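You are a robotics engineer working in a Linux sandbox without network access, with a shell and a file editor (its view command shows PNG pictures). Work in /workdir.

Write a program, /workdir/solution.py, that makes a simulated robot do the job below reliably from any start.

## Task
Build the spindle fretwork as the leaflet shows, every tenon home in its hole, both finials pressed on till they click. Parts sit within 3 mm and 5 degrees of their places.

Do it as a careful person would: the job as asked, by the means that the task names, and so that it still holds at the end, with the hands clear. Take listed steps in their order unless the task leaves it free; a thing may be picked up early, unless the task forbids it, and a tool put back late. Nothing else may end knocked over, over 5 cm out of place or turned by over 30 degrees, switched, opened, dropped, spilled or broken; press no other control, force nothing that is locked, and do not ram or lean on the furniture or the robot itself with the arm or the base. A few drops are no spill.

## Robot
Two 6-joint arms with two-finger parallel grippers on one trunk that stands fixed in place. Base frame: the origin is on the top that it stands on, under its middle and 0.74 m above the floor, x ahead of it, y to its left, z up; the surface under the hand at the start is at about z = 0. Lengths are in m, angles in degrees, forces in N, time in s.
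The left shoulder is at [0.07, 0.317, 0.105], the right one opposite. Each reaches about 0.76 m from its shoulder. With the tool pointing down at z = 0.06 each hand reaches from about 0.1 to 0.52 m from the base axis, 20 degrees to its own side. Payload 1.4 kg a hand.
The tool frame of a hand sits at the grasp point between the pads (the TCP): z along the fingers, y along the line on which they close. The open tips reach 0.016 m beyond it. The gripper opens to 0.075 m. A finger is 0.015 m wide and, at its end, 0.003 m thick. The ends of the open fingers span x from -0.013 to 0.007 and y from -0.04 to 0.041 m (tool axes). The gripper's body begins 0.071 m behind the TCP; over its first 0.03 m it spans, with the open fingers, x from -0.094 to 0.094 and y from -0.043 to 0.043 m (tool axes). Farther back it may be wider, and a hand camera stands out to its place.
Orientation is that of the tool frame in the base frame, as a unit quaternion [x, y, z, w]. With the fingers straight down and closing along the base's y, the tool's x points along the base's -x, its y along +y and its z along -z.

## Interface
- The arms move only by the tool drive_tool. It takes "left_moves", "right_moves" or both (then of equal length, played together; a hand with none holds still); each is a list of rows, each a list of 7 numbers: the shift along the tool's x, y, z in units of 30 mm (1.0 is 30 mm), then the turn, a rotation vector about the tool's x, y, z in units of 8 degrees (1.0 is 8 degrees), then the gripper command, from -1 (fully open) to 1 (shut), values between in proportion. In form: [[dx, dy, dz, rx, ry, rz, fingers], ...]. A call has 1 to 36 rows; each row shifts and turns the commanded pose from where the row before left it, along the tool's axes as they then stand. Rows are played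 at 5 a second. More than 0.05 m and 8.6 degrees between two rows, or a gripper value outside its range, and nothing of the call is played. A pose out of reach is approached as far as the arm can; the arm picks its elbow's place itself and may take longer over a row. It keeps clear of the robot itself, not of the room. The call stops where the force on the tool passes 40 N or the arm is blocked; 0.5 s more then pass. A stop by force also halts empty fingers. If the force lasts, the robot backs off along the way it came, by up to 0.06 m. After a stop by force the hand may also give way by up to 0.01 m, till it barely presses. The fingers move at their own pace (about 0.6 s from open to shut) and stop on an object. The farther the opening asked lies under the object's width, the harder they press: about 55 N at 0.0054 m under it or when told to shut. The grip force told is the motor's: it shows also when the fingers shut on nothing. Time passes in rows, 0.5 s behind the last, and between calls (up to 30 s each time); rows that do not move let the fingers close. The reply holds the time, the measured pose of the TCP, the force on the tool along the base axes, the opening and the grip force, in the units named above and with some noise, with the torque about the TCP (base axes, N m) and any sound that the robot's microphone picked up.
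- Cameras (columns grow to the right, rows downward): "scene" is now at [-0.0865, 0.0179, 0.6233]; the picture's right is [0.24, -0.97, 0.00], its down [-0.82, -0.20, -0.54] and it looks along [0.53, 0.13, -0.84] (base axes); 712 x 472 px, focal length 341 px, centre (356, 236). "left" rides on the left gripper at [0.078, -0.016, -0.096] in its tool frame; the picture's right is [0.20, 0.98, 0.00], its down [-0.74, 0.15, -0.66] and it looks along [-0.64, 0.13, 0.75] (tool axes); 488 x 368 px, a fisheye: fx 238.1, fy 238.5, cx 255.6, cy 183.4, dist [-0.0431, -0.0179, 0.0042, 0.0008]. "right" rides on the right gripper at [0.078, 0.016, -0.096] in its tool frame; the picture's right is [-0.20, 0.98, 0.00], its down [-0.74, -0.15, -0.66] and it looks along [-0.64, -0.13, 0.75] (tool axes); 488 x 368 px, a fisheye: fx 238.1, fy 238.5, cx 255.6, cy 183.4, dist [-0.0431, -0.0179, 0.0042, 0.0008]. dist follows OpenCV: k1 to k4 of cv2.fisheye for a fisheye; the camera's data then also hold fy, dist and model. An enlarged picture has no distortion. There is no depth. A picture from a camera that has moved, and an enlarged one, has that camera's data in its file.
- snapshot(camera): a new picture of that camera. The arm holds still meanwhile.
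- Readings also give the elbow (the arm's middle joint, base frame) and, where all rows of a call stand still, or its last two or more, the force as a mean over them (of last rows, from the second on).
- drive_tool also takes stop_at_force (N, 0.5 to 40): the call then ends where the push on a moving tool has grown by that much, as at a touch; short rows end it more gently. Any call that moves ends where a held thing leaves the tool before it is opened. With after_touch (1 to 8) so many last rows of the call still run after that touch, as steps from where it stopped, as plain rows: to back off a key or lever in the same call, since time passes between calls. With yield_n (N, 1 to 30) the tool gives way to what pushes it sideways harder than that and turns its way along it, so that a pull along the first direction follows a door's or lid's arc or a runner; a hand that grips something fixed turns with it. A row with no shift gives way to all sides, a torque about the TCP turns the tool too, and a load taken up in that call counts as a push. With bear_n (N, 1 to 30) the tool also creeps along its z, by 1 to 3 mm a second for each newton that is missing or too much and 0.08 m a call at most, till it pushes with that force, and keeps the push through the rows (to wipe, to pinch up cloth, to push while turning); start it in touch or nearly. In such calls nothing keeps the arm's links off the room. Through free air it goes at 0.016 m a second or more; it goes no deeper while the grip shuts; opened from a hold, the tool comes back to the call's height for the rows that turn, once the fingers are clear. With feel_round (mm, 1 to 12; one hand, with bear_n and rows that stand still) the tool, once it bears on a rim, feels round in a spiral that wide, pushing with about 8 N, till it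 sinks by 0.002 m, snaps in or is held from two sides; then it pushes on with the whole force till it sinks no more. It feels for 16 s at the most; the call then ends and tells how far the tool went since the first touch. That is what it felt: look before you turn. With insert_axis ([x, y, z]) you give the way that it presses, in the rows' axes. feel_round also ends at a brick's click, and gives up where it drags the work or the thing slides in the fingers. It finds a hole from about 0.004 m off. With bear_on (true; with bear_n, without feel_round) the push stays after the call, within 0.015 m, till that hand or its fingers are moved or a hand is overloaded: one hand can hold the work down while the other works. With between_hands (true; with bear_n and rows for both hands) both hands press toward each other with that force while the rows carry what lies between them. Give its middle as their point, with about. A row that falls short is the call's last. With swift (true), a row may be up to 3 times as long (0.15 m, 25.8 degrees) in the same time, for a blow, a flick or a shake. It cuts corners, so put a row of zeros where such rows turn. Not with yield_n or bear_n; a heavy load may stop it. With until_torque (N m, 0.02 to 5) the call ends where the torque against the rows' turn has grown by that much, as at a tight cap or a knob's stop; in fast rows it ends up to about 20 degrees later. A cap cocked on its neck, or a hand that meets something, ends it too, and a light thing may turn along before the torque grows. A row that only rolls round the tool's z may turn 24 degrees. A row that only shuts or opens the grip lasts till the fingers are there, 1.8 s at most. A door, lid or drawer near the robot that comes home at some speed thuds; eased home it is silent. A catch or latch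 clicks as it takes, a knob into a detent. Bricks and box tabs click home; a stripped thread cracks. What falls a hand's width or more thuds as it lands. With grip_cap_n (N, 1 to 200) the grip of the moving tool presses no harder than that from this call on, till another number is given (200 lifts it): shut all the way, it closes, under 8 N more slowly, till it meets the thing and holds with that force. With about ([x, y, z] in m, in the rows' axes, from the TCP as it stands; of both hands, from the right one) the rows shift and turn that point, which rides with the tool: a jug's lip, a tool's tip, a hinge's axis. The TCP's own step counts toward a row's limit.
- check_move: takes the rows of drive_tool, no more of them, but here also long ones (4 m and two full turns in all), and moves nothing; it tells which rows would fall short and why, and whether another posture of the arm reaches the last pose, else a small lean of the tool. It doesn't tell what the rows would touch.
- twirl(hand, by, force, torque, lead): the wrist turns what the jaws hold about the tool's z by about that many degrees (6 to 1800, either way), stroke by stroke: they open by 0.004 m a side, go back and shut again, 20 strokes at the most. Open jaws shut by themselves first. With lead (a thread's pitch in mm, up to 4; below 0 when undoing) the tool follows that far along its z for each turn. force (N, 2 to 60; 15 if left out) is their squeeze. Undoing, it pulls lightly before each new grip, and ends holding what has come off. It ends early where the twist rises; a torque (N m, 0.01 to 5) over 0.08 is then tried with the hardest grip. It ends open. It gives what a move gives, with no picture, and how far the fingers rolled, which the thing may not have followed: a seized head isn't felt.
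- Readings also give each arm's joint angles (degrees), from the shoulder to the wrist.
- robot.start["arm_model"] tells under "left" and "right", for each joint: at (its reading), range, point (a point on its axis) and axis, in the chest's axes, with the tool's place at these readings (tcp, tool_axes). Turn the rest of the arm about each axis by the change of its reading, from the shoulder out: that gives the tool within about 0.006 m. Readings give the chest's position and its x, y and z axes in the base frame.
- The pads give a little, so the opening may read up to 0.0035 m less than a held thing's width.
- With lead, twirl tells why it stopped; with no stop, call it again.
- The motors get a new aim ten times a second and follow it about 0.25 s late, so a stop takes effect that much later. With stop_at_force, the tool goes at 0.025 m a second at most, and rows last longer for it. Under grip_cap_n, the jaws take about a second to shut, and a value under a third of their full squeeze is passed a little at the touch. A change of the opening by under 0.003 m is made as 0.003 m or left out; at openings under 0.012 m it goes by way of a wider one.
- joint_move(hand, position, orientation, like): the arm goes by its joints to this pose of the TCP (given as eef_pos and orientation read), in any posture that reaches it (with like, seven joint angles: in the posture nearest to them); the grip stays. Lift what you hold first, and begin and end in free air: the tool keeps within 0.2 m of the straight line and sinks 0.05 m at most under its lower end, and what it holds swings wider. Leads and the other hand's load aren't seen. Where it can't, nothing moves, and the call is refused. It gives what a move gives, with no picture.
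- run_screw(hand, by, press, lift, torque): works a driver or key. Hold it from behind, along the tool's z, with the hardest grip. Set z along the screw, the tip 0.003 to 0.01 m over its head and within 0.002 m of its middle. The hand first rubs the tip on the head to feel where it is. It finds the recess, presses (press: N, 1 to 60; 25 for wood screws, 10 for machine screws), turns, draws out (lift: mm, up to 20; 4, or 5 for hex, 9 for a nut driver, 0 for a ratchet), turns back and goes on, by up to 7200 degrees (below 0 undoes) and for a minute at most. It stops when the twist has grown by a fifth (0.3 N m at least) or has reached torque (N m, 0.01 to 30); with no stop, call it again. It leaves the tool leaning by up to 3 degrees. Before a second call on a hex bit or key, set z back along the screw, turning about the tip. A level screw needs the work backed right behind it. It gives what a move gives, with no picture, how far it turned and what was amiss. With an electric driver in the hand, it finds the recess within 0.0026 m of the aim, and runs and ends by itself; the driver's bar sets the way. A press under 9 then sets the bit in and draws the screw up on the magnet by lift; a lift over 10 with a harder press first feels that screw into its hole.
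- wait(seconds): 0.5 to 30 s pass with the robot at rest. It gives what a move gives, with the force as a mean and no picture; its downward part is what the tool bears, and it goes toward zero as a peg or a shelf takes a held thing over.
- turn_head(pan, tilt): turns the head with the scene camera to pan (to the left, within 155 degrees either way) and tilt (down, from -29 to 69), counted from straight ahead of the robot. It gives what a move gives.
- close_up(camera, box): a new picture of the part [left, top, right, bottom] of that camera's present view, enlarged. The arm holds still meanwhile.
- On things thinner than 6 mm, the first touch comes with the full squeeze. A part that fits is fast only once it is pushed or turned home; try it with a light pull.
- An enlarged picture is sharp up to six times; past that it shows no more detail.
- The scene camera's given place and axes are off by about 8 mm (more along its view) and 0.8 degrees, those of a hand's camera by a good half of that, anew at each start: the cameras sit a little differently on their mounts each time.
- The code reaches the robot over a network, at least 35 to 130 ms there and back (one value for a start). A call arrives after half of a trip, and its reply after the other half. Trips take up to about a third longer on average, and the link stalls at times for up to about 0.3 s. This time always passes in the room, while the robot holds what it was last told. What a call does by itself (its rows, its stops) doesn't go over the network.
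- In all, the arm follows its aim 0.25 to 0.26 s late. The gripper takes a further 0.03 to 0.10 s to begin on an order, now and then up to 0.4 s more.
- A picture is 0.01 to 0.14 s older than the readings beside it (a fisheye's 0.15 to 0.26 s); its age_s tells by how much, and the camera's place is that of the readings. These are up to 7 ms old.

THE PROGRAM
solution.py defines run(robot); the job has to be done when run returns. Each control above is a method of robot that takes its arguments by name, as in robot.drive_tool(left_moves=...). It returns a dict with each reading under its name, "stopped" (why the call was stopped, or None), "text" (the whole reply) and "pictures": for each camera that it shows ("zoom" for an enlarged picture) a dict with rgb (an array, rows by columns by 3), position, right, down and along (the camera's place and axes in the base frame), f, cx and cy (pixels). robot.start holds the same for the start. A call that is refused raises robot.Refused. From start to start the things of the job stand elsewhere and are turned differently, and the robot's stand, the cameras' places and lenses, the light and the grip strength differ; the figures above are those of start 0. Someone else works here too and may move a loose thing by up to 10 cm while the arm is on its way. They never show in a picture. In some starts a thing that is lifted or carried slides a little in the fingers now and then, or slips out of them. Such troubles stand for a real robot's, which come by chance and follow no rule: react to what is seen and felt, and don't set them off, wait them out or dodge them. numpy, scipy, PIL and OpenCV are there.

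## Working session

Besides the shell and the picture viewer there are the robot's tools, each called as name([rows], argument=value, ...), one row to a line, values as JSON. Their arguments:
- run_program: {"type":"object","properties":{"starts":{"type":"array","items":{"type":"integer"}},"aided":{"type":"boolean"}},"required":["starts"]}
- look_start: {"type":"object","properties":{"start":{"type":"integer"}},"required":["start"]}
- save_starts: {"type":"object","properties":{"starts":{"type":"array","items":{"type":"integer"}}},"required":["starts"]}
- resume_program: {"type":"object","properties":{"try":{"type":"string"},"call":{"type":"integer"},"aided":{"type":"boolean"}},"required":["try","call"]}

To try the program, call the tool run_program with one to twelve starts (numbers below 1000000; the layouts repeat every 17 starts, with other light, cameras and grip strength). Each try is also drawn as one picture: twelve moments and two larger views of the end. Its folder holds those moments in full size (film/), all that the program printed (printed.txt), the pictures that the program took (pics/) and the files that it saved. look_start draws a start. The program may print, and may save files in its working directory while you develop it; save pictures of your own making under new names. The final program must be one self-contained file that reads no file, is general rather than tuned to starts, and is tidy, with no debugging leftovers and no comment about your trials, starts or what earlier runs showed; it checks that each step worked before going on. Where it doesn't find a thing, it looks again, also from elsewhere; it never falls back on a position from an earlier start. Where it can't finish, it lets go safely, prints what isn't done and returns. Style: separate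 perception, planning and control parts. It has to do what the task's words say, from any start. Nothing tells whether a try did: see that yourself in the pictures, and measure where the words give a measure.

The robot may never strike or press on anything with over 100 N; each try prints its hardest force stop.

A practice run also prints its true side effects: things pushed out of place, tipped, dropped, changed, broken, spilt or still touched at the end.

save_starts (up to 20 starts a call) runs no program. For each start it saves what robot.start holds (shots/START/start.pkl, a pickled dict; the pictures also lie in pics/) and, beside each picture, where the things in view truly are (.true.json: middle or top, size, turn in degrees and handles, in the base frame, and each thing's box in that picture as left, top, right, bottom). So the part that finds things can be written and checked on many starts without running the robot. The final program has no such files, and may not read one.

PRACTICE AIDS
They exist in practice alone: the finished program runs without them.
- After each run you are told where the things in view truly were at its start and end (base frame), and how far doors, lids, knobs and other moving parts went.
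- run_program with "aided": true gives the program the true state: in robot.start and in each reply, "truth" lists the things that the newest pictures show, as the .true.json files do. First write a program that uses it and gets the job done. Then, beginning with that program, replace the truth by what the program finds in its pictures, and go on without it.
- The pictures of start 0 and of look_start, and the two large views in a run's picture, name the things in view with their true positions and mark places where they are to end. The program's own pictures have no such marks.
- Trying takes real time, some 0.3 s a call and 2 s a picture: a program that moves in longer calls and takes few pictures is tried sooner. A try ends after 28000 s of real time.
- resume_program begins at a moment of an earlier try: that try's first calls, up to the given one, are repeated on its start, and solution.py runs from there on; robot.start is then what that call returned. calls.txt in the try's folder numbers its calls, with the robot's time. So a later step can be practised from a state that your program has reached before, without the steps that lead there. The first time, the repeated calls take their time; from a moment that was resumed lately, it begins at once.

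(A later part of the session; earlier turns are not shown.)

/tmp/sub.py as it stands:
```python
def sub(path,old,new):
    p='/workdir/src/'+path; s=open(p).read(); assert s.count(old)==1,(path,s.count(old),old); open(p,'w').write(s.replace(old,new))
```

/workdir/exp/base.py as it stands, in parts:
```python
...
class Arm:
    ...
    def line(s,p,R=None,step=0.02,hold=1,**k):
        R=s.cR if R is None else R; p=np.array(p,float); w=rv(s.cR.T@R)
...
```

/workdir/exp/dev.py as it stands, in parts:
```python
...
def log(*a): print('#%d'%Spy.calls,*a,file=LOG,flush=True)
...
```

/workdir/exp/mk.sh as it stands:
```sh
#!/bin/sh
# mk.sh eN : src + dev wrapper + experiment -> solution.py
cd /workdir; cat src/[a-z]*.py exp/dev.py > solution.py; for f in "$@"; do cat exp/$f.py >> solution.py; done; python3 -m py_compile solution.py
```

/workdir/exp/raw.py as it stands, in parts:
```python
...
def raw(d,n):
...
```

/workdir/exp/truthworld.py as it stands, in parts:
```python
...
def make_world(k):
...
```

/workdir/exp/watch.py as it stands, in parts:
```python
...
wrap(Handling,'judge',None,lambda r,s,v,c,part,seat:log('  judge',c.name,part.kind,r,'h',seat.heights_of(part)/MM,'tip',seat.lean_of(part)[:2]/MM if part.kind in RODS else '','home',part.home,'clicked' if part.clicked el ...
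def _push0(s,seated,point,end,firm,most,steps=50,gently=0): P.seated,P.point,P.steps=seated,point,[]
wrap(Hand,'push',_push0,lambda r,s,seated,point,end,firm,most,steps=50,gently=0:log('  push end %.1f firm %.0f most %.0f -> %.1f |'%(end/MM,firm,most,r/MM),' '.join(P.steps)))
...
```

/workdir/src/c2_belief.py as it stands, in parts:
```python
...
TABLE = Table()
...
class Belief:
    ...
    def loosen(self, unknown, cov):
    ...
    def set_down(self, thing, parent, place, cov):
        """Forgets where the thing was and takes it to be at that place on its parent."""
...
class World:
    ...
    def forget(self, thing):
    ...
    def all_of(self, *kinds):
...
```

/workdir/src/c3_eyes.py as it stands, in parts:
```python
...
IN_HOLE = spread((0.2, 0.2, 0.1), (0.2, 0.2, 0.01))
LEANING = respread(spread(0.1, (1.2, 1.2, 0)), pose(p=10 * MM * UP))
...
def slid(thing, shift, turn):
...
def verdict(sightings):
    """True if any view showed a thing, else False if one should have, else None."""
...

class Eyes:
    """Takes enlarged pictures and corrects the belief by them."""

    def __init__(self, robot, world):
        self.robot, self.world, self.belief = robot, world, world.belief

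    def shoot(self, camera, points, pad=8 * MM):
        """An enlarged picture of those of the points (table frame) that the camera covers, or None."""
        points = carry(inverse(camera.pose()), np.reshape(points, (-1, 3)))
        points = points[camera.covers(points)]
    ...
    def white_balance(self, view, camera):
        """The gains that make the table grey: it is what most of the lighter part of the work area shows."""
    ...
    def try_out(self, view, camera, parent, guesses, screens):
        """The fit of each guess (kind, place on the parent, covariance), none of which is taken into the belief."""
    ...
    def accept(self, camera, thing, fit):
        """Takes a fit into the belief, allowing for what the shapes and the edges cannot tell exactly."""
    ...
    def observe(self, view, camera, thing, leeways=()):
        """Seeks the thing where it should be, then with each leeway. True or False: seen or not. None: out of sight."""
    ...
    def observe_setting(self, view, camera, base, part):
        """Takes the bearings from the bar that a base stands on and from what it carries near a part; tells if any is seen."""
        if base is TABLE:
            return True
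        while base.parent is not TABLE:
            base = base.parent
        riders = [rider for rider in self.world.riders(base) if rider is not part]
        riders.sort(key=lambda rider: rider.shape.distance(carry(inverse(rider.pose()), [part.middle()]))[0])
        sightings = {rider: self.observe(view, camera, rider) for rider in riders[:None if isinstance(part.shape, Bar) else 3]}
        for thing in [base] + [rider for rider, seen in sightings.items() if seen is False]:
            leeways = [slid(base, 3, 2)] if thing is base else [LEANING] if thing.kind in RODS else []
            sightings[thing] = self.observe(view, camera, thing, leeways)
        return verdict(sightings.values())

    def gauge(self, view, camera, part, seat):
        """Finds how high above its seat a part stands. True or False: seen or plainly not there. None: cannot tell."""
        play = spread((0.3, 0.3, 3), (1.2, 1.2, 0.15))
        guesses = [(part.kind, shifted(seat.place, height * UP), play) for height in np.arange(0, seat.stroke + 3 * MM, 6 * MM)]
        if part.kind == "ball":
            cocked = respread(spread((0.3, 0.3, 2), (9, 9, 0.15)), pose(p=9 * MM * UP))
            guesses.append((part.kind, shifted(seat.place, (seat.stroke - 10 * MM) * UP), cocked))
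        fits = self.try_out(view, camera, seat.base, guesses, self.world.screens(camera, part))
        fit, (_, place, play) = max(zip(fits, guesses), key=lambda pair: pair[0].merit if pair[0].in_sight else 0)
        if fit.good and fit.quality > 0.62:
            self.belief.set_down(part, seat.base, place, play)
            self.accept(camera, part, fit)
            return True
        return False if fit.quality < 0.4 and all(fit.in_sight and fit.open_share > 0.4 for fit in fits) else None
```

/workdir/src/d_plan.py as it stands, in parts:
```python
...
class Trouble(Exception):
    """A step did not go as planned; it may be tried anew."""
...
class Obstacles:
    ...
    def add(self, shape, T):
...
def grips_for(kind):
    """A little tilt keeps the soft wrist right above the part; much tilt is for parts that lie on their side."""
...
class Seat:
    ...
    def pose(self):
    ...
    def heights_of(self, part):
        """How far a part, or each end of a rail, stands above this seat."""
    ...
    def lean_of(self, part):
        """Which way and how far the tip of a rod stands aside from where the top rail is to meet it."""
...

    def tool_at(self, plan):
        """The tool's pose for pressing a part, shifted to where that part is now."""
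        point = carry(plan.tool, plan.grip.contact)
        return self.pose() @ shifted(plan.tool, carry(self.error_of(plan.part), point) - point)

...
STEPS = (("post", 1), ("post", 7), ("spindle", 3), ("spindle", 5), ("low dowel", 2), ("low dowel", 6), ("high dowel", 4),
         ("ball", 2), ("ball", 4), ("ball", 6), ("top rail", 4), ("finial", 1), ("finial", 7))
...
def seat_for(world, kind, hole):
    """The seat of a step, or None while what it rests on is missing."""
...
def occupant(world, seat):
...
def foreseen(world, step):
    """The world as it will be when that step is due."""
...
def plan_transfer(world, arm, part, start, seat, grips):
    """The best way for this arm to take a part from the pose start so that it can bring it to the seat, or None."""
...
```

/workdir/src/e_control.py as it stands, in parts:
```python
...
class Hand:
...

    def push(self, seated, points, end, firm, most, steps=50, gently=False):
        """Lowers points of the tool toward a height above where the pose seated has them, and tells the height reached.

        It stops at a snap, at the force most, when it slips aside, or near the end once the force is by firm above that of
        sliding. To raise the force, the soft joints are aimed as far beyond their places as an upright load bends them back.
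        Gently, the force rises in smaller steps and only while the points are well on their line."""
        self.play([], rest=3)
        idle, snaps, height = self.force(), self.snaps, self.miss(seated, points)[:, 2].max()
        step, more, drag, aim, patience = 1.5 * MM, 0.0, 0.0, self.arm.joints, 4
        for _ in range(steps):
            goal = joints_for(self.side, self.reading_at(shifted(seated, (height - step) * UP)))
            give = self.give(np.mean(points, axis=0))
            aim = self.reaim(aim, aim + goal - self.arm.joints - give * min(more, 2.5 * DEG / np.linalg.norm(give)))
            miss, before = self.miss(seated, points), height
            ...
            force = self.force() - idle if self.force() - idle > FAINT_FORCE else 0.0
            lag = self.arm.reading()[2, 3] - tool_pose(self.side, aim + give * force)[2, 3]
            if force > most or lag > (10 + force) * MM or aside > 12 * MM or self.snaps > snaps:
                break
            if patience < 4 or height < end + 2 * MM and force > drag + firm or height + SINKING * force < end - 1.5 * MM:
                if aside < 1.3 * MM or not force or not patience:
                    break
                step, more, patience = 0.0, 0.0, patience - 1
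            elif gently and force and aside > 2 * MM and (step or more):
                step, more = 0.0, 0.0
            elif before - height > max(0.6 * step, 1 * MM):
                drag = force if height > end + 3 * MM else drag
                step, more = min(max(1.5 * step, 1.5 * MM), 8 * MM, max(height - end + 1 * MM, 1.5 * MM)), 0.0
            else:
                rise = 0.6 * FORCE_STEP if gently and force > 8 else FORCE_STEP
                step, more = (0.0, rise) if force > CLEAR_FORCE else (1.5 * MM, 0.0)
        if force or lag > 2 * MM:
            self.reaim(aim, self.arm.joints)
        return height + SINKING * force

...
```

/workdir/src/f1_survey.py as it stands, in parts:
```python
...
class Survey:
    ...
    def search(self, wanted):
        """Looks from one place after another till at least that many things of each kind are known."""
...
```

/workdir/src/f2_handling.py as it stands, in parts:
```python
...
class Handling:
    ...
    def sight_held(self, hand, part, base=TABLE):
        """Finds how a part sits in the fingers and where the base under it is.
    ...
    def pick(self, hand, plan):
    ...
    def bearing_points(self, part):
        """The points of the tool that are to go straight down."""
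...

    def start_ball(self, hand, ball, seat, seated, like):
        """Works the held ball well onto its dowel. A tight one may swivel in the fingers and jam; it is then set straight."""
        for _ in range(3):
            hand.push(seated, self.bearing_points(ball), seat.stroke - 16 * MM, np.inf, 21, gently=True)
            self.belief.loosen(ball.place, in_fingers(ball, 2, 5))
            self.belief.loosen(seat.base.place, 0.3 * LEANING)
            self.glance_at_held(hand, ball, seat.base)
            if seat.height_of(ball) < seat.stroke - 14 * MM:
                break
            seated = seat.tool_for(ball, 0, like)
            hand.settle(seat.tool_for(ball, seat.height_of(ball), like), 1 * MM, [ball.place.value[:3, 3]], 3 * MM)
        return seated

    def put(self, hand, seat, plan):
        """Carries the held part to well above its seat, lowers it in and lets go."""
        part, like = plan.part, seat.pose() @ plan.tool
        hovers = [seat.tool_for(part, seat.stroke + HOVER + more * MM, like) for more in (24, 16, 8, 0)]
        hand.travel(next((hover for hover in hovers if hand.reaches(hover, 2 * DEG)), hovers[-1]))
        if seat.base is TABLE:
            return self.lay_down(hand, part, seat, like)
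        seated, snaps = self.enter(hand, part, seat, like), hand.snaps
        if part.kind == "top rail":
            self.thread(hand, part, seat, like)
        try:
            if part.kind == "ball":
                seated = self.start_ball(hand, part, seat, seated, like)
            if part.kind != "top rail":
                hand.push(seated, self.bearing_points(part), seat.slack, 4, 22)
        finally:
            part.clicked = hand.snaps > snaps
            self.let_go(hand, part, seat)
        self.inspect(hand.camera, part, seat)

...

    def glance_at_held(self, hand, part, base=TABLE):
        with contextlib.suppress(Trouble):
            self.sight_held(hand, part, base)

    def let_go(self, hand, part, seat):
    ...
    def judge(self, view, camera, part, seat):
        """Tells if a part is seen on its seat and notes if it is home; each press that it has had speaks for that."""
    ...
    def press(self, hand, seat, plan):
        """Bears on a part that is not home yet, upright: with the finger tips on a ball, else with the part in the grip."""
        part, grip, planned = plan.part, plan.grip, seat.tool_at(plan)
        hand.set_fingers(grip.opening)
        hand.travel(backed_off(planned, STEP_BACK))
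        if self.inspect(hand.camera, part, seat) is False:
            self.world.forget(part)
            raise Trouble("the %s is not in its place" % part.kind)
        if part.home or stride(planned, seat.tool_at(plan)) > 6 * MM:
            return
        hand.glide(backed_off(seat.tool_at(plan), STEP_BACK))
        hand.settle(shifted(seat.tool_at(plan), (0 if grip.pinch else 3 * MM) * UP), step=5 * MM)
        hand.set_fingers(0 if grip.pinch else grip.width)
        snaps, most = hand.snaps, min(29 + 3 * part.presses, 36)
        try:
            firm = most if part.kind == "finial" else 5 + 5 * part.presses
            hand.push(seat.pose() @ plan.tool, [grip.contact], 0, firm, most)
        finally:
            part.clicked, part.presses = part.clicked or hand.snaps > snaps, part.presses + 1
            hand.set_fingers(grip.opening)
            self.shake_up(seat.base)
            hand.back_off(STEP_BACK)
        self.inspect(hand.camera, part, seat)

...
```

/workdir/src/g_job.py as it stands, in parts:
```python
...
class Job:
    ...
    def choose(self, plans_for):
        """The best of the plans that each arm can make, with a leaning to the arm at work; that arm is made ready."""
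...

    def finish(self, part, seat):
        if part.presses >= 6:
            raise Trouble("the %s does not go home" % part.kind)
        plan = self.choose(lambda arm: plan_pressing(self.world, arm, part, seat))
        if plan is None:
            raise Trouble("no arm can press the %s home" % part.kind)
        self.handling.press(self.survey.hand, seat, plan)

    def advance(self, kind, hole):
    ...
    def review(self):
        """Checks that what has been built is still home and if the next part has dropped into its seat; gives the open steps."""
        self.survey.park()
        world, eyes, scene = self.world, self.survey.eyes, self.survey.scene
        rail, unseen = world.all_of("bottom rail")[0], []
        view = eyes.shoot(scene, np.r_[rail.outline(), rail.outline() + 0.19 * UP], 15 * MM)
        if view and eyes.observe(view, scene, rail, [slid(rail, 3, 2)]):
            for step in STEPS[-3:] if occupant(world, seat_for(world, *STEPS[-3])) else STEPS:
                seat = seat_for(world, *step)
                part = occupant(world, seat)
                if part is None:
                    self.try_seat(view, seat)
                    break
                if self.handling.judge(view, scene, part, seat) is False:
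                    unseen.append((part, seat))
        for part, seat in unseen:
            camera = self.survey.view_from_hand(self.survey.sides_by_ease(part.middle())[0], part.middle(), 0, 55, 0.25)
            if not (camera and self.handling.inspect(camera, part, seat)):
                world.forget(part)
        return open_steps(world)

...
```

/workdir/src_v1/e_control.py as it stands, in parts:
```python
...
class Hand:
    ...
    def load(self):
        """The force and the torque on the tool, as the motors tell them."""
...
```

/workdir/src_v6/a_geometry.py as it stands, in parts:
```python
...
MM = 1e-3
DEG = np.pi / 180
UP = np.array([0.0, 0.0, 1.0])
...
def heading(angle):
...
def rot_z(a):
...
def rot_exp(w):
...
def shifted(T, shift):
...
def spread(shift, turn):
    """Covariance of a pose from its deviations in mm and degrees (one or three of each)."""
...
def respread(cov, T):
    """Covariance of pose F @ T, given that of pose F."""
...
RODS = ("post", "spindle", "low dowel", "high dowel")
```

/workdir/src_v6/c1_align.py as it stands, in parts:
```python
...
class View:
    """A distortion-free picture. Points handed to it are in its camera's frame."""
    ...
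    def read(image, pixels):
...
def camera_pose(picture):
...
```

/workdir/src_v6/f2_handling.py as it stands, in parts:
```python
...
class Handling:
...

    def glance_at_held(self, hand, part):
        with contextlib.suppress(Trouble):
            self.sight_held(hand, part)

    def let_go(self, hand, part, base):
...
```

```bash
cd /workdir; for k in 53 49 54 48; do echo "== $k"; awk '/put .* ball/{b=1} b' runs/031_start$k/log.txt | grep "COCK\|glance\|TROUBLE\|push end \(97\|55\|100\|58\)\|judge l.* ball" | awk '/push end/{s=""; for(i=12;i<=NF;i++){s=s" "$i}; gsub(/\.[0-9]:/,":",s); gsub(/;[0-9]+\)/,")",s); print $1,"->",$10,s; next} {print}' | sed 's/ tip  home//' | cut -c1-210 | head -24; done
```

```text
== 53
#323 FORCE COCK
#333 -> 99.6  105:1N(1,1) 104:7N(3,-2) 104:5N(3,-2) 103:6N(1,-1) 103:11N(1,-1) 101:10N(-3,3) 100:10N(-2,1) 97:11N(1,-0) 98:2N(2,-1)
#334   glance h 99.8 lean 3.3 TRUE [370.  79. 166.] tilt 1
#348 -> 92.9  99:5N(3,-3) 99:4N(1,-0) 98:8N(-0,-1) 98:9N(-1,2) 98:8N(-1,1) 97:10N(-1,2) 96:10N(0,-0) 94:10N(-2,2) 94:9N(-1,2) 92:10N(-3,2) 91:9N(-1,2) 91:9N(0,1) 92:6N(1,0)
#349   glance h 92.3 lean 5.3 TRUE [366.  88. 159.] tilt 1
#366   judge left ball True h [63.9] False  TRUE [365.  88. 131.] tilt 1
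#369   judge left ball True h [64.1] False  TRUE [365.  88. 131.] tilt 1
#403   judge left ball True h [-0.2] True  TRUE [365.  88.  67.] tilt 0
#433 -> 53.1  56:-0N(-0,-1) 54:1N(-0,1) 53:1N(0,0)
#434   glance h 53.3 lean 0.2 TRUE [362. 187. 162.] tilt 0
#446   judge left ball True h [-0.4] True  TRUE [361. 188. 109.] tilt 1
#478 FORCE COCK
#488 -> 97.4  103:2N(4,-0) 103:5N(2,-0) 103:3N(3,-1) 102:8N(1,1) 102:8N(-2,0) 97:9N(-9,0) 96:10N(-0,-0) 94:12N(-5,1) 96:1N(-1,-0)
#489   glance h 97.0 lean 3.0 TRUE [346. 287. 164.] tilt 1
#497 -> 94.5  96:6N(-0,0) 95:6N(-1,0) 95:11N(-2,-0) 94:12N(-0,-1) 92:12N(-4,1) 92:11N(-1,0) 93:2N(0,1)
#498   glance h 93.4 lean 1.7 TRUE [355. 289. 160.] tilt 0
#517   judge left ball True h [65.5] False  TRUE [354. 288. 132.] tilt 1
#520   judge left ball True h [65.5] False  TRUE [354. 288. 132.] tilt 1
#556   judge left ball True h [-0.2] True  TRUE [354. 288.  67.] tilt 0
== 49
#321 -> 94.4  98:1N(-0,0) 96:0N(0,0) 96:0N(0,-0) 94:1N(0,0)
#322   glance h 94.5 lean 0.7 TRUE [278.  93. 162.] tilt 1
#332   judge left ball True h [-0.8] True  TRUE [279.  93.  67.] tilt 0
#357 FORCE COCK
#367 -> 60.2  63:2N(0,-0) 63:7N(4,-0) 62:10N(3,-1) 61:14N(-7,3) 60:12N(-5,4) 57:11N(1,1) 57:14N(2,-1) 57:14N(-1,1) 58:4N(1,1)
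#368   glance h 61.2 lean 5.5 TRUE [289. 190. 170.] tilt 19
#393 -> 54.6  58:7N(6,-1) 58:8N(4,-2) 58:5N(1,0) 58:9N(0,-0) 57:13N(1,1) 57:14N(-0,-0) 56:16N(-0,-0) 56:18N(-1,0) 55:16N(-1,2) 55:18N(-1,2) 54:18N(-2,2) 54:17N(-1,2) 54:19N(-1,2) 53:18N(-1,1) 52:20N(-2,2) 53:19
#394   glance h 59.7 lean 1.5 TRUE [288. 191. 169.] tilt 15
#410 -> 52.0  59:13N(4,-0) 59:14N(1,1) 58:17N(1,0) 57:18N(1,0) 56:19N(1,0) 54:21N(-0,0) 54:23N(1,-1) 53:22N(0,-0) 52:27N(-2,1) 52:27N(-3,2) 51:25N(-2,1) 50:27N(-1,1) 50:24N(-0,-1) 52:17N(5,-2)
#411   glance h 58.8 lean 7.4 TRUE [289. 189. 168.] tilt 14
#434 -> 49.2  59:14N(1,0) 58:14N(1,-0) 57:15N(1,-0) 56:13N(2,0) 56:16N(1,-0) 56:17N(2,-0) 55:18N(3,-1) 55:16N(2,-1) 55:17N(2,-1) 55:18N(1,-0) 54:19N(1,-0) 53:20N(-1,-1) 52:21N(1,-0) 52:24N(-2,-1) 52:23N(-0,0) 5
#435   glance h 58.5 lean 8.2 TRUE [287. 187. 167.] tilt 11
#455   judge left ball True h [54.6] False  TRUE [282. 193. 163.] tilt 6
#458   judge left ball True h [54.1] False  TRUE [282. 193. 163.] tilt 6
#490   judge left ball True h [-1.8] True  TRUE [281. 193. 109.] tilt 2
#528 FORCE COCK
#535 -> 106.6  104:3N(-1,0) 104:9N(3,0) 104:8N(1,0) 103:14N(-4,1) 102:16N(-5,1) 103:3N(-4,1)
#536   glance h 104.2 lean 2.8 TRUE [286. 292. 171.] tilt 3
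#560 -> 95.1  103:6N(1,-0) 103:9N(1,-0) 103:12N(1,0) 102:16N(0,0) 102:16N(-2,1) 102:16N(-2,-1) 101:17N(-3,-0) 101:16N(-0,0) 101:16N(-2,2) 101:16N(-0,-1) 99:17N(-2,1) 99:15N(-0,-0) 98:17N(-2,1) 98:14N(-1,-0) 98:
#561   glance h 93.0 lean 2.7 TRUE [283. 293. 160.] tilt 2
#583   judge left ball True h [61.8] False  TRUE [282. 292. 129.] tilt 0
#586   judge left ball True h [62.] False  TRUE [282. 292. 129.] tilt 0
#621   judge left ball True h [109.5] False  TRUE [283. 292.  67.] tilt 0
#623   judge left ball True h [-0.1] True  TRUE [283. 292.  67.] tilt 0
== 54
#311 -> 94.5  100:1N(-0,0) 98:1N(-1,-1) 96:1N(0,-0) 94:1N(1,1)
#312   glance h 94.8 lean 1.3 TRUE [251. 168. 162.] tilt 0
#323   judge left ball True h [-0.3] True  TRUE [251. 169.  67.] tilt 0
#345 FORCE COCK
#355 -> 57.8  63:3N(3,-1) 63:8N(3,-1) 62:10N(-3,-1) 61:11N(-5,1) 60:15N(-1,1) 59:15N(5,-0) 56:15N(-8,2) 55:15N(-2,0) 57:6N(3,-2)
#356   glance h 58.5 lean 6.7 TRUE [249. 269. 167.] tilt 7
#373 -> 53.2  56:11N(1,-0) 56:14N(1,-1) 55:12N(-1,1) 54:13N(-5,1) 54:13N(-0,0) 53:16N(-4,0) 52:14N(-2,1) 51:16N(-3,0) 51:19N(-2,0) 51:19N(-2,-0) 50:19N(-1,1) 50:19N(-3,0) 50:21N(-2,0) 50:20N(-2,0) 50:21N(-0,0) 
#374   glance h 53.9 lean 5.2 TRUE [254. 268. 163.] tilt 5
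#392   judge left ball True h [28.5] False  TRUE [254. 268. 138.] tilt 2
#395   judge left ball True h [28.8] False  TRUE [254. 268. 138.] tilt 2
#425   judge left ball True h [-0.1] True  TRUE [254. 267. 109.] tilt 2
#453 -> 94.4  99:1N(-0,0) 97:0N(0,-0) 95:1N(1,0) 94:1N(-0,1)
#454   glance h 94.6 lean 0.4 TRUE [257. 368. 161.] tilt 1
#465   judge left ball True h [-0.4] True  TRUE [257. 368.  67.] tilt 0
== 48
#335 FORCE COCK
#345 -> 101.2  102:2N(2,-2) 102:3N(0,-1) 102:7N(0,-0) 101:7N(-1,1) 100:13N(-3,3) 99:16N(-4,5) 98:15N(2,-1) 97:19N(-1,2) 100:5N(1,-0)
#346   glance h 101.9 lean 1.8 TRUE [335.  18. 169.] tilt 12
#366 -> 94.6  100:4N(2,1) 100:8N(2,-0) 100:6N(3,-1) 100:9N(1,-0) 99:10N(1,-1) 99:11N(-1,2) 99:13N(-1,2) 98:15N(-1,2) 97:17N(-1,2) 98:17N(-1,1) 97:18N(-1,1) 95:19N(-2,1) 94:20N(-1,1) 93:20N(1,-2) 94:20N(1,-2) 92
#367   glance h 101.4 lean 4.4 TRUE [346.   5. 169.] tilt 11
#386 -> 94.6  100:10N(2,0) 100:10N(2,0) 100:8N(3,-1) 100:11N(2,-1) 100:10N(2,-1) 99:13N(2,-0) 99:13N(0,-0) 99:14N(1,-1) 98:16N(2,-2) 98:14N(1,-1) 98:14N(0,-1) 98:14N(1,-1) 98:17N(-0,-0) 96:18N(-1,2) 95:19N(-2,2
#387   glance h 101.5 lean 0.6 TRUE [346.   4. 169.] tilt 10
#402 -> 95.1  101:11N(-1,-0) 100:10N(-0,-0) 100:13N(0,-1) 99:13N(1,-2) 99:13N(2,-2) 99:13N(1,-1) 99:16N(1,-0) 97:18N(-1,3) 97:19N(-2,2) 94:19N(-2,3) 93:19N(-1,2) 93:19N(-0,0) 99:12N(2,-2)
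#403   glance h 100.9 lean 0.4 TRUE [342.   7. 168.] tilt 9
#433   judge left ball True h [90.9] False  TRUE [326.  18. 158.] tilt 4
#436   judge left ball True h [90.9] False  TRUE [324.  16. 158.] tilt 4
#464   judge left ball True h [81.4] False  TRUE [324.  16. 149.] tilt 2
#466   judge left ball True h [81.4] False  TRUE [324.  16. 149.] tilt 2
#508   judge left ball True h [-0.1] True  TRUE [325.  15.  67.] tilt 1
#538 -> 52.5  58:1N(-0,-0) 56:1N(0,-0) 54:1N(0,-0) 52:1N(-0,-1)
#539   glance h 52.8 lean 0.9 TRUE [332. 116. 161.] tilt 1
#552   judge left ball True h [-1.] True  TRUE [331. 116. 110.] tilt 1
#581 -> 95.3  100:1N(-0,0) 99:1N(-0,1) 96:0N(0,0) 95:-0N(0,1)
#582   glance h 95.3 lean 0.0 TRUE [333. 215. 162.] tilt 0
#593   judge left ball False h [65.9] False  TRUE [326. 117. 110.] tilt 1
#597   judge left ball None h [65.8] False  TRUE [326. 117. 110.] tilt 1
#598 TROUBLE in press the ball is not in its place
#628 TROUBLE in advance no arm can bring a ball to its place
#648 TROUBLE in press the low dowel is not in its place
```

```bash
cd /workdir; awk -F'[# ]' '$2>=560 && $2<=598' runs/031_start48/log.txt | grep -v "spindle\|post q" | cut -c1-330; python exp/mont.py runs/031_start48 4 1.2 346 387 582 593
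```

```text
#561    fit l ball q0.89 n184 s3 d2.8/0.6 
#561 picked gap 26.4 off [ 2.2  0.1 -1.3] axis 0.5
#561 == advance ball 6 t=954
#561 put left ball tilt20 w29 merit -1.3 at [241.1 373.3  24.7] -> [341.8 225.7  66.9]
#563    fit l ball q0.85 n121 s1 d0.5/0.3 
#563    fit l low dowel q0.11 n130 s5 d3.9/0.2 NO
#563    fit l bottom rail q0.73 n47 s15 d1.1/0.6 
#563    fit l bottom rail+ q0.73 n46 s0 d1.2/0.6 
#563    fit l low dowel q0.10 n137 s1 d0.4/0.1 NO
#563    fit l low dowel+ q0.12 n133 s2 d1.8/1.2 NO
#563   over seat [  1.2  -3.3 132.3] lean 0.4 doubt 1.0
#566    fit l ball q0.89 n132 s0 d0.2/0.2 
#566    fit l low dowel q0.05 n132 s2 d1.0/0.3 NO
#566    fit l bottom rail q0.67 n31 s3 d0.5/0.1 
#566    fit l bottom rail+ q0.67 n31 s1 d0.5/0.2 
#566    fit l low dowel q0.06 n130 s0 d0.2/0.1 NO
#566    fit l low dowel+ q0.06 n127 s2 d2.0/1.4 NO
#566   over seat [  0.1  -0.6 104. ] lean 0.3 doubt 0.9
#572   push end 109.0 firm inf most 7 -> 105.5 | 115.6:1N(-0,0;0) 113.9:-0N(0,0;0) 109.8:1N(-0,-1;0) 107.5:1N(0,-0;0) 105.5:1N(-1,0;0)
#576   push end 104.0 firm inf most 8 -> 100.6 | 104.7:0N(-1,0;0) 102.9:1N(0,0;0) 100.6:1N(1,-1;0)
#581   push end 97.0 firm inf most 21 -> 95.3 | 100.5:1N(-0,0;0) 99.5:1N(-0,1;0) 96.6:0N(0,0;0) 95.3:-0N(0,1;0)
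#582    fit l ball q0.87 n142 s0 d0.2/0.2 
#582    fit l low dowel q0.05 n109 s0 d0.7/0.3 NO
#582    fit l low dowel q0.06 n110 s1 d1.1/0.8 NO
#582    fit l low dowel+ q0.05 n108 s1 d1.7/1.3 NO
#582   over seat [ 0.  -0.4 82.3] lean 0.0 doubt 2.5
#582   glance h 95.3 lean 0.0 TRUE [333. 215. 162.] tilt 0
#590   push end 68.0 firm 4 most 22 -> 66.4 | 93.5:1N(0,-0;0) 91.8:2N(1,-1;0) 88.9:2N(2,-1;1) 84.3:3N(2,-1;1) 76.4:2N(-2,1;0) 68.9:2N(-1,1;0) 66.4:1N(0,0;0)
#593    fit l low dowel q0.10 n152 s2 d1.5/0.9 NO
#593    fit l bottom rail q0.68 n112 s30 d4.9/2.1 NO
#593    fit l bottom rail+ q0.68 n112 s4 d4.9/2.1 
#593    fit l low dowel q0.13 n150 s4 d0.6/0.7 NO
#593    fit l low dowel+ q0.16 n155 s6 d4.2/3.5 NO
#593    fit l post+ q0.74 n204 s52 d3.1/0.3 NO
#593    try l ball q0.20 n95 s1 o0.87 [333.6 221.1 180.2]  NO
#593   judge left ball False h [65.9] tip  home False  TRUE [326. 117. 110.] tilt 1
#594    fit s low dowel q0.64 n191 s52 d3.1/5.3 NO
#594    fit s bottom rail q0.97 n49 s5 d0.6/0.3 
#594    fit s low dowel q0.18 n157 s2 d1.3/1.0 NO
#594    fit s low dowel+ q0.67 n215 s19 d7.3/6.0 
#594    try s ball q0.27 n47 s5 o0.47 [332.4 210.6 173.2]  NO
#594   judge scene ball False h [65.8] tip  home False  TRUE [326. 117. 110.] tilt 1
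#594 == advance ball 6 t=1005
#594 press left ball tilt28 w12 merit -3.5 at [333.6 219.5 132.8]
#597    fit l low dowel q0.21 n101 s6 d2.5/0.4 NO
#597    fit l bottom rail q0.93 n95 s15 d1.6/0.6 
#597    fit l low dowel q0.08 n124 s1 d0.4/0.1 NO
#597    fit l low dowel+ q0.24 n121 s17 d5.1/3.7 NO
#597    try l ball q0.61 n36 s13 o0.43 [332.6 207.9 174.8]  
#597   judge left ball None h [65.8] tip  home False  TRUE [326. 117. 110.] tilt 1
#598    fit s low dowel q0.57 n204 s0 d0.2/0.1 
#598    fit s bottom rail q0.99 n55 s1 d0.3/0.1 
#598    try s ball q0.21 n74 s0 o0.78 [332.3 211.7 162.4]  NO
#598   judge scene ball False h [65.7] tip  home False  TRUE [326. 117. 110.] tilt 1
#598 TROUBLE in press the ball is not in its place
#598 == get_ready
```

View /workdir/pics/m.png

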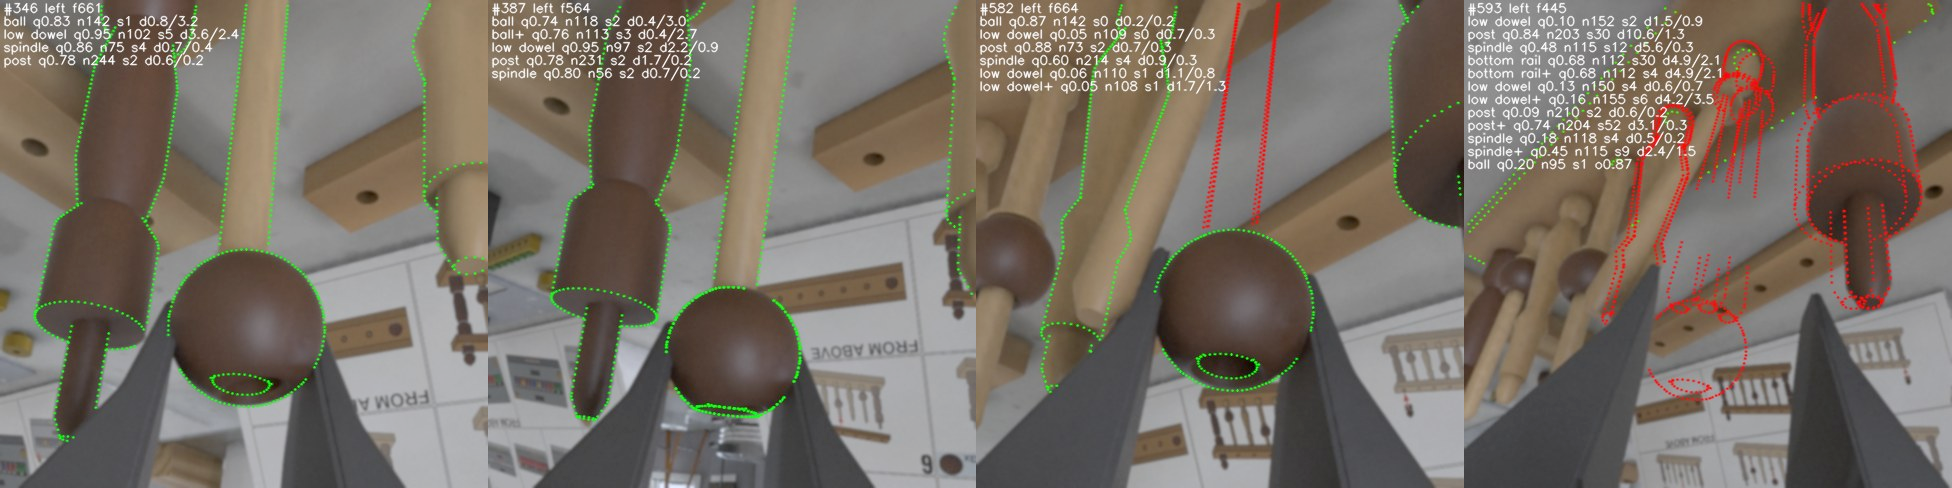

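```bash
cd /workdir; cat > /tmp/st.py <<'EOF'
import glob,re,collections
tot=bad=0; qs=[]
for f in sorted(glob.glob('/workdir/runs/02[568]_start*/log.txt')+glob.glob('/workdir/runs/03*_start*/log.txt')):
    inball=False; best=None
    for l in open(f):
        if ' put ' in l: inball=' ball ' in l; best=None
        elif ' press ' in l or 'judge' in l or 'get_ready' in l: inball=False
        elif inball and ' fit ' in l and 'dowel' in l:
            q=float(re.search(r' q([\d.]+)',l).group(1))-('NO' in l); best=q if best is None else max(best,q)
        elif inball and 'over seat' in l:
            tot+=1; qs.append(best if best is not None else -2)
            if best is None or best<0.6: bad+=1; print(f.split('/')[3],l.split()[0],best and round(best,2),end='; ')
            best=None
print(tot,bad)
EOF
python /tmp/st.py; awk -F'[# ]' '$2>=598' runs/031_start48/log.txt | grep "low dowel" | grep -v "^#[0-9]*    try" | cut -c1-130 | head -30
```

```text
026_start28 #476 -0.02; 028_start42 #354 -0.05; 030_start60 #373 -0.54; 031_start48 #563 -0.88; 031_start48 #566 -0.94; 031_start48 #582 -0.94; 337 6
#598    fit s low dowel q0.57 n204 s0 d0.2/0.1 
#607   judge scene low dowel True h [0.] tip [-0.1 -0.5] home True  TRUE [323.  17.  86.] tilt 0
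#607   judge scene low dowel None h [0.2] tip [-15.3   0.2] home True  TRUE [312. 205.  94.] tilt 13
#638   judge scene low dowel True h [0.] tip [-0.  -0.3] home True  TRUE [323.  17.  86.] tilt 0
#638   judge scene low dowel True h [-0.6] tip [-13.5  -2.9] home False  TRUE [312. 205.  94.] tilt 13
#638 open [('low dowel', 6), ('ball', 6), ('top rail', 4)]
#645 == advance low dowel 6 t=1107
#645 press left low dowel tilt11 w10 merit -0.1 at [331.9 220.   85. ]
#647   judge left low dowel False h [-0.7] tip [-13.6  -2.9] home False  TRUE [312. 205.  94.] tilt 13
#648   judge scene low dowel None h [-0.6] tip [-13.6  -3. ] home False  TRUE [312. 205.  94.] tilt 13
#648 TROUBLE in press the low dowel is not in its place
#658   judge scene low dowel True h [0.] tip [ 0.  -0.4] home True  TRUE [323.  17.  86.] tilt 0
#658   judge scene low dowel None h [0.] tip [0. 0.] home False  TRUE [312. 205.  94.] tilt 13
#658 open [('low dowel', 6), ('ball', 6), ('top rail', 4)]
#658 search {'low dowel': 1}
#705 == advance low dowel 6 t=1284
#705 == advance low dowel 6 t=1284
#705 TROUBLE in advance no low dowel is to be found
```

```bash
cd /tmp; cat > /tmp/ed2.py <<'EOF'
from sub import sub
import re
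p='/workdir/src/f2_handling.py'; s=open(p).read()
a=s.index('    def start_ball('); b=s.index('    def put(self')
open(p,'w').write(s[:a]+s[b:])
sub('f2_handling.py','''            if part.kind == "ball":
                seated = self.start_ball(hand, part, seat, seated, like)
            if part.kind != "top rail":
                hand.push(seated, self.bearing_points(part), seat.slack, 4, 22)
''','''            if part.kind != "top rail":  # a tight ball would swivel and jam if it were jogged at the dowel's tip
                hand.push(seated, self.bearing_points(part), seat.slack, 4, 22,
                          gentle_to=seat.stroke - 20 * MM if part.kind == "ball" else np.inf)
''')
sub('f2_handling.py','''    def glance_at_held(self, hand, part, base=TABLE):
        with contextlib.suppress(Trouble):
            self.sight_held(hand, part, base)
''','''    def glance_at_held(self, hand, part):
        with contextlib.suppress(Trouble):
            self.sight_held(hand, part)
''')
sub('e_control.py','steps=50, gently=False):','steps=65, gentle_to=np.inf):')
sub('e_control.py','''        Gently, the force rises in smaller steps and only while the points are well on their line."""''','''        Down to the height gentle_to, the force rises in smaller steps and only while the points are well on their line."""''')
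sub('e_control.py','elif gently and force and','elif height > gentle_to and force and')
sub('e_control.py','if gently and force > 8','if height > gentle_to and force > 8')
sub('f2_handling.py','min(29 + 3 * part.presses, 36)','min(29 + 3 * part.presses, 36 if part.kind == "finial" else 32)')
# gauge in two rounds
p='/workdir/src/c3_eyes.py'; s=open(p).read()
a=s.index('    def gauge(')
s=s[:a]+'''    def gauge(self, view, camera, part, seat):
        """Finds how a part stands on its seat. True or False: seen or plainly not there. None: cannot tell."""
        screens, rounds = self.world.screens(camera, part), []
        for guesses, least in ((upright_guesses(seat), 0.62), (askew_guesses(seat), 0.7)):
            rounds.append(self.try_out(view, camera, seat.base, guesses, screens))
            for fit, (_, place, play) in sorted(zip(rounds[-1], guesses), key=lambda pair: -pair[0].merit * pair[0].in_sight)[:1]:
                if fit.good and fit.quality > least:
                    self.belief.set_down(part, seat.base, place, play)
                    self.accept(camera, part, fit)
                    return True
        return False if all(fit.in_sight and fit.open_share > 0.4 and fit.quality < 0.4 for fit in rounds[0]) else None
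'''
s=s.replace('''class Eyes:
''','''def upright_guesses(seat):
    """Where a part may be on the straight way into its seat: (kind, place on the seat's base, covariance)."""
    play = spread((0.3, 0.3, 3), (1.2, 1.2, 0.15))
    return [(seat.kind, shifted(seat.place, height * UP), play) for height in np.arange(0, seat.stroke + 3 * MM, 6 * MM)]


def askew_guesses(seat):
    """Where it may be otherwise: a ball cocked on the dowel's tip, or a rod leaning in the mouth of its hole."""
    if seat.kind == "ball":
        play = respread(spread((0.3, 0.3, 2), (9, 9, 0.15)), pose(p=9 * MM * UP))
        return [(seat.kind, shifted(seat.place, (seat.stroke - 10 * MM) * UP), play)]
    leans = itertools.product(((7, 4), (14, 9)), range(0, 360, 45)) if seat.kind in RODS else ()
    return [(seat.kind, seat.place @ pose(rot_exp(lean * DEG * heading(yaw * DEG))) @ pose(p=rise * MM * UP),
             spread((0.7, 0.7, 3), (3.5, 3.5, 0.15))) for (lean, rise), yaw in leans]


class Eyes:
''')
s=s.replace('''        """Takes the bearings from the bar that a base stands on and from what it carries near a part; tells if any is seen."""
        if base is TABLE:
            return True
        while base.parent is not TABLE:
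            base = base.parent
        riders = [rider for rider in self.world.riders(base) if rider is not part]
''','''        """Takes the bearings from the bar that a base stands on and from what it carries near a part.

        Tells if any of that is seen; for a ball, only its dowel counts."""
        if base is TABLE:
            return True
        bar = base
        while bar.parent is not TABLE:
            bar = bar.parent
        riders = [rider for rider in self.world.riders(bar) if rider is not part]
''').replace('''        for thing in [base] + [rider for rider, seen in sightings.items() if seen is False]:
            leeways = [slid(base, 3, 2)] if thing is base else [LEANING] if thing.kind in RODS else []
            sightings[thing] = self.observe(view, camera, thing, leeways)
        return verdict(sightings.values())
''','''        for thing in [bar] + [rider for rider, seen in sightings.items() if seen is False]:
            leeways = [slid(bar, 3, 2)] if thing is bar else [LEANING] if thing.kind in RODS else []
            sightings[thing] = self.observe(view, camera, thing, leeways)
        return sightings.get(base) if part.kind == "ball" else verdict(sightings.values())
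''')
open(p,'w').write(s)
sub('d_plan.py','''    def tool_at(self, plan):''','''    def is_askew(self, part):
        return np.linalg.norm(self.lean_of(part)) > 12 * MM

    def tool_at(self, plan):''')
sub('g_job.py','''            raise Trouble("the %s does not go home" % part.kind)
''','''            raise Trouble("the %s does not go home" % part.kind)
        if seat.is_askew(part) and not self.world.riders(part):
            plan = self.choose(lambda arm: plan_transfer(self.world, arm, part, part.pose(), seat, grips_for(part.kind)))
            if plan is not None:
                return self.handling.pick(self.survey.hand, plan)
''')
sub('g_job.py','''    def finish(self, part, seat):
''','''    def finish(self, part, seat):
        """Presses a part that is on its seat but not home; a rod that leans far over is taken out to be seated anew."""
''')
sub('g_job.py','''                if self.handling.judge(view, scene, part, seat) is False:
''','''                if self.handling.judge(view, scene, part, seat) is False or seat.is_askew(part):
''')
EOF
python ed2.py; cd /workdir; sed -i 's/steps=50,gently=0/steps=50,gentle_to=0/g' exp/watch.py; sed -i "s/^wrap(Handling,'glance_at_held'.*$//" exp/watch.py; cat exp/raw.py; cat > exp/k23.py <<'EOF'
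# gauge on the leaning dowel of run 031 start 48, scene pictures
from truthworld import *
from raw import raw
import time
d='/workdir/runs/031_start48'; w,start=make_world(14); w=foreseen(w,('ball',6))
w0=w; w,start=make_world(14)
for t in [t for t in w.things if t.kind in RODS or t.kind=='ball']: w.forget(t)
rail=w.all_of('bottom rail')[0]; rail.place.value=pose(rot_z(90*DEG),(.328,.128,0)); w.belief.loosen(rail.place,slid(rail,6,2))
p0=load(d+'/pics/000_scene.png'); sc=w.cameras['scene']; sc.lens=p0; sc.mount.value=camera_pose(p0); eyes=Eyes(None,w)
pic=load(raw(d,658)); sc.balance=eyes.white_balance(View(pic,np.ones(3)),sc); v=View(pic,sc.balance)
for st in STEPS[:9]: s=seat_for(w,*st); w.add(st[0],s.base,s.place,IN_HOLE)
print(eyes.observe(v,sc,rail,[slid(rail,10,3)]),rail.pose()[:3,3])
for st in STEPS[:7]:
    s=seat_for(w,*st); part=occupant(w,s); t=time.time(); r=eyes.gauge(v,sc,part,s); print(st,r,s.heights_of(part)/MM,s.lean_of(part)/MM,'%.1fs'%(time.time()-t))
EOF
cd exp; OMP_NUM_THREADS=1 python k23.py
```

```text
import glob,os
def raw(d,n):
    ov=sorted(int(os.path.basename(f)[2:6]) for f in glob.glob(d+'/ov*.jpg')); z=sorted(glob.glob(d+'/pics/*_zoom.png'),key=lambda f:int(os.path.basename(f).split('_')[0]))
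    return z[ov.index(n)]
True [ 0.3272  0.1288 -0.    ]
('post', 1) True [-0.4015] [ 0.2572 -0.9806  0.    ] 0.4s
('post', 7) True [-0.3186] [ 0.1759 -0.9605  0.    ] 0.4s
('spindle', 3) True [-0.4754] [ 0.0515 -1.1987  0.    ] 0.4s
('spindle', 5) True [-0.8925] [ 0.4076 -1.9406  0.    ] 0.4s
('low dowel', 2) True [-0.0027] [ 0.2659 -0.575   0.    ] 0.4s
('low dowel', 6) True [9.1486] [-24.7558  24.1428   0.    ] 2.1s
('high dowel', 4) True [1.4828] [-0.7237 -0.6449  0.    ] 0.4s
```

```bash
cd /workdir; cp -r src src_v7; sh exp/mk.sh watch full; cd exp; OMP_NUM_THREADS=1 python t6.py 7 | cut -c1-200
```

```text
7 (0s) ba2:L20(-2)+L37(-3) ba4:L20(-2)+L11(-0) ba6:L20(-2)+L37(-4) to4:L20@-3(-3)+L20@-3(-1) fi1:L80(-5)+L15(-3) fi7:L70(-4)+R15(-3) cpu 11
```

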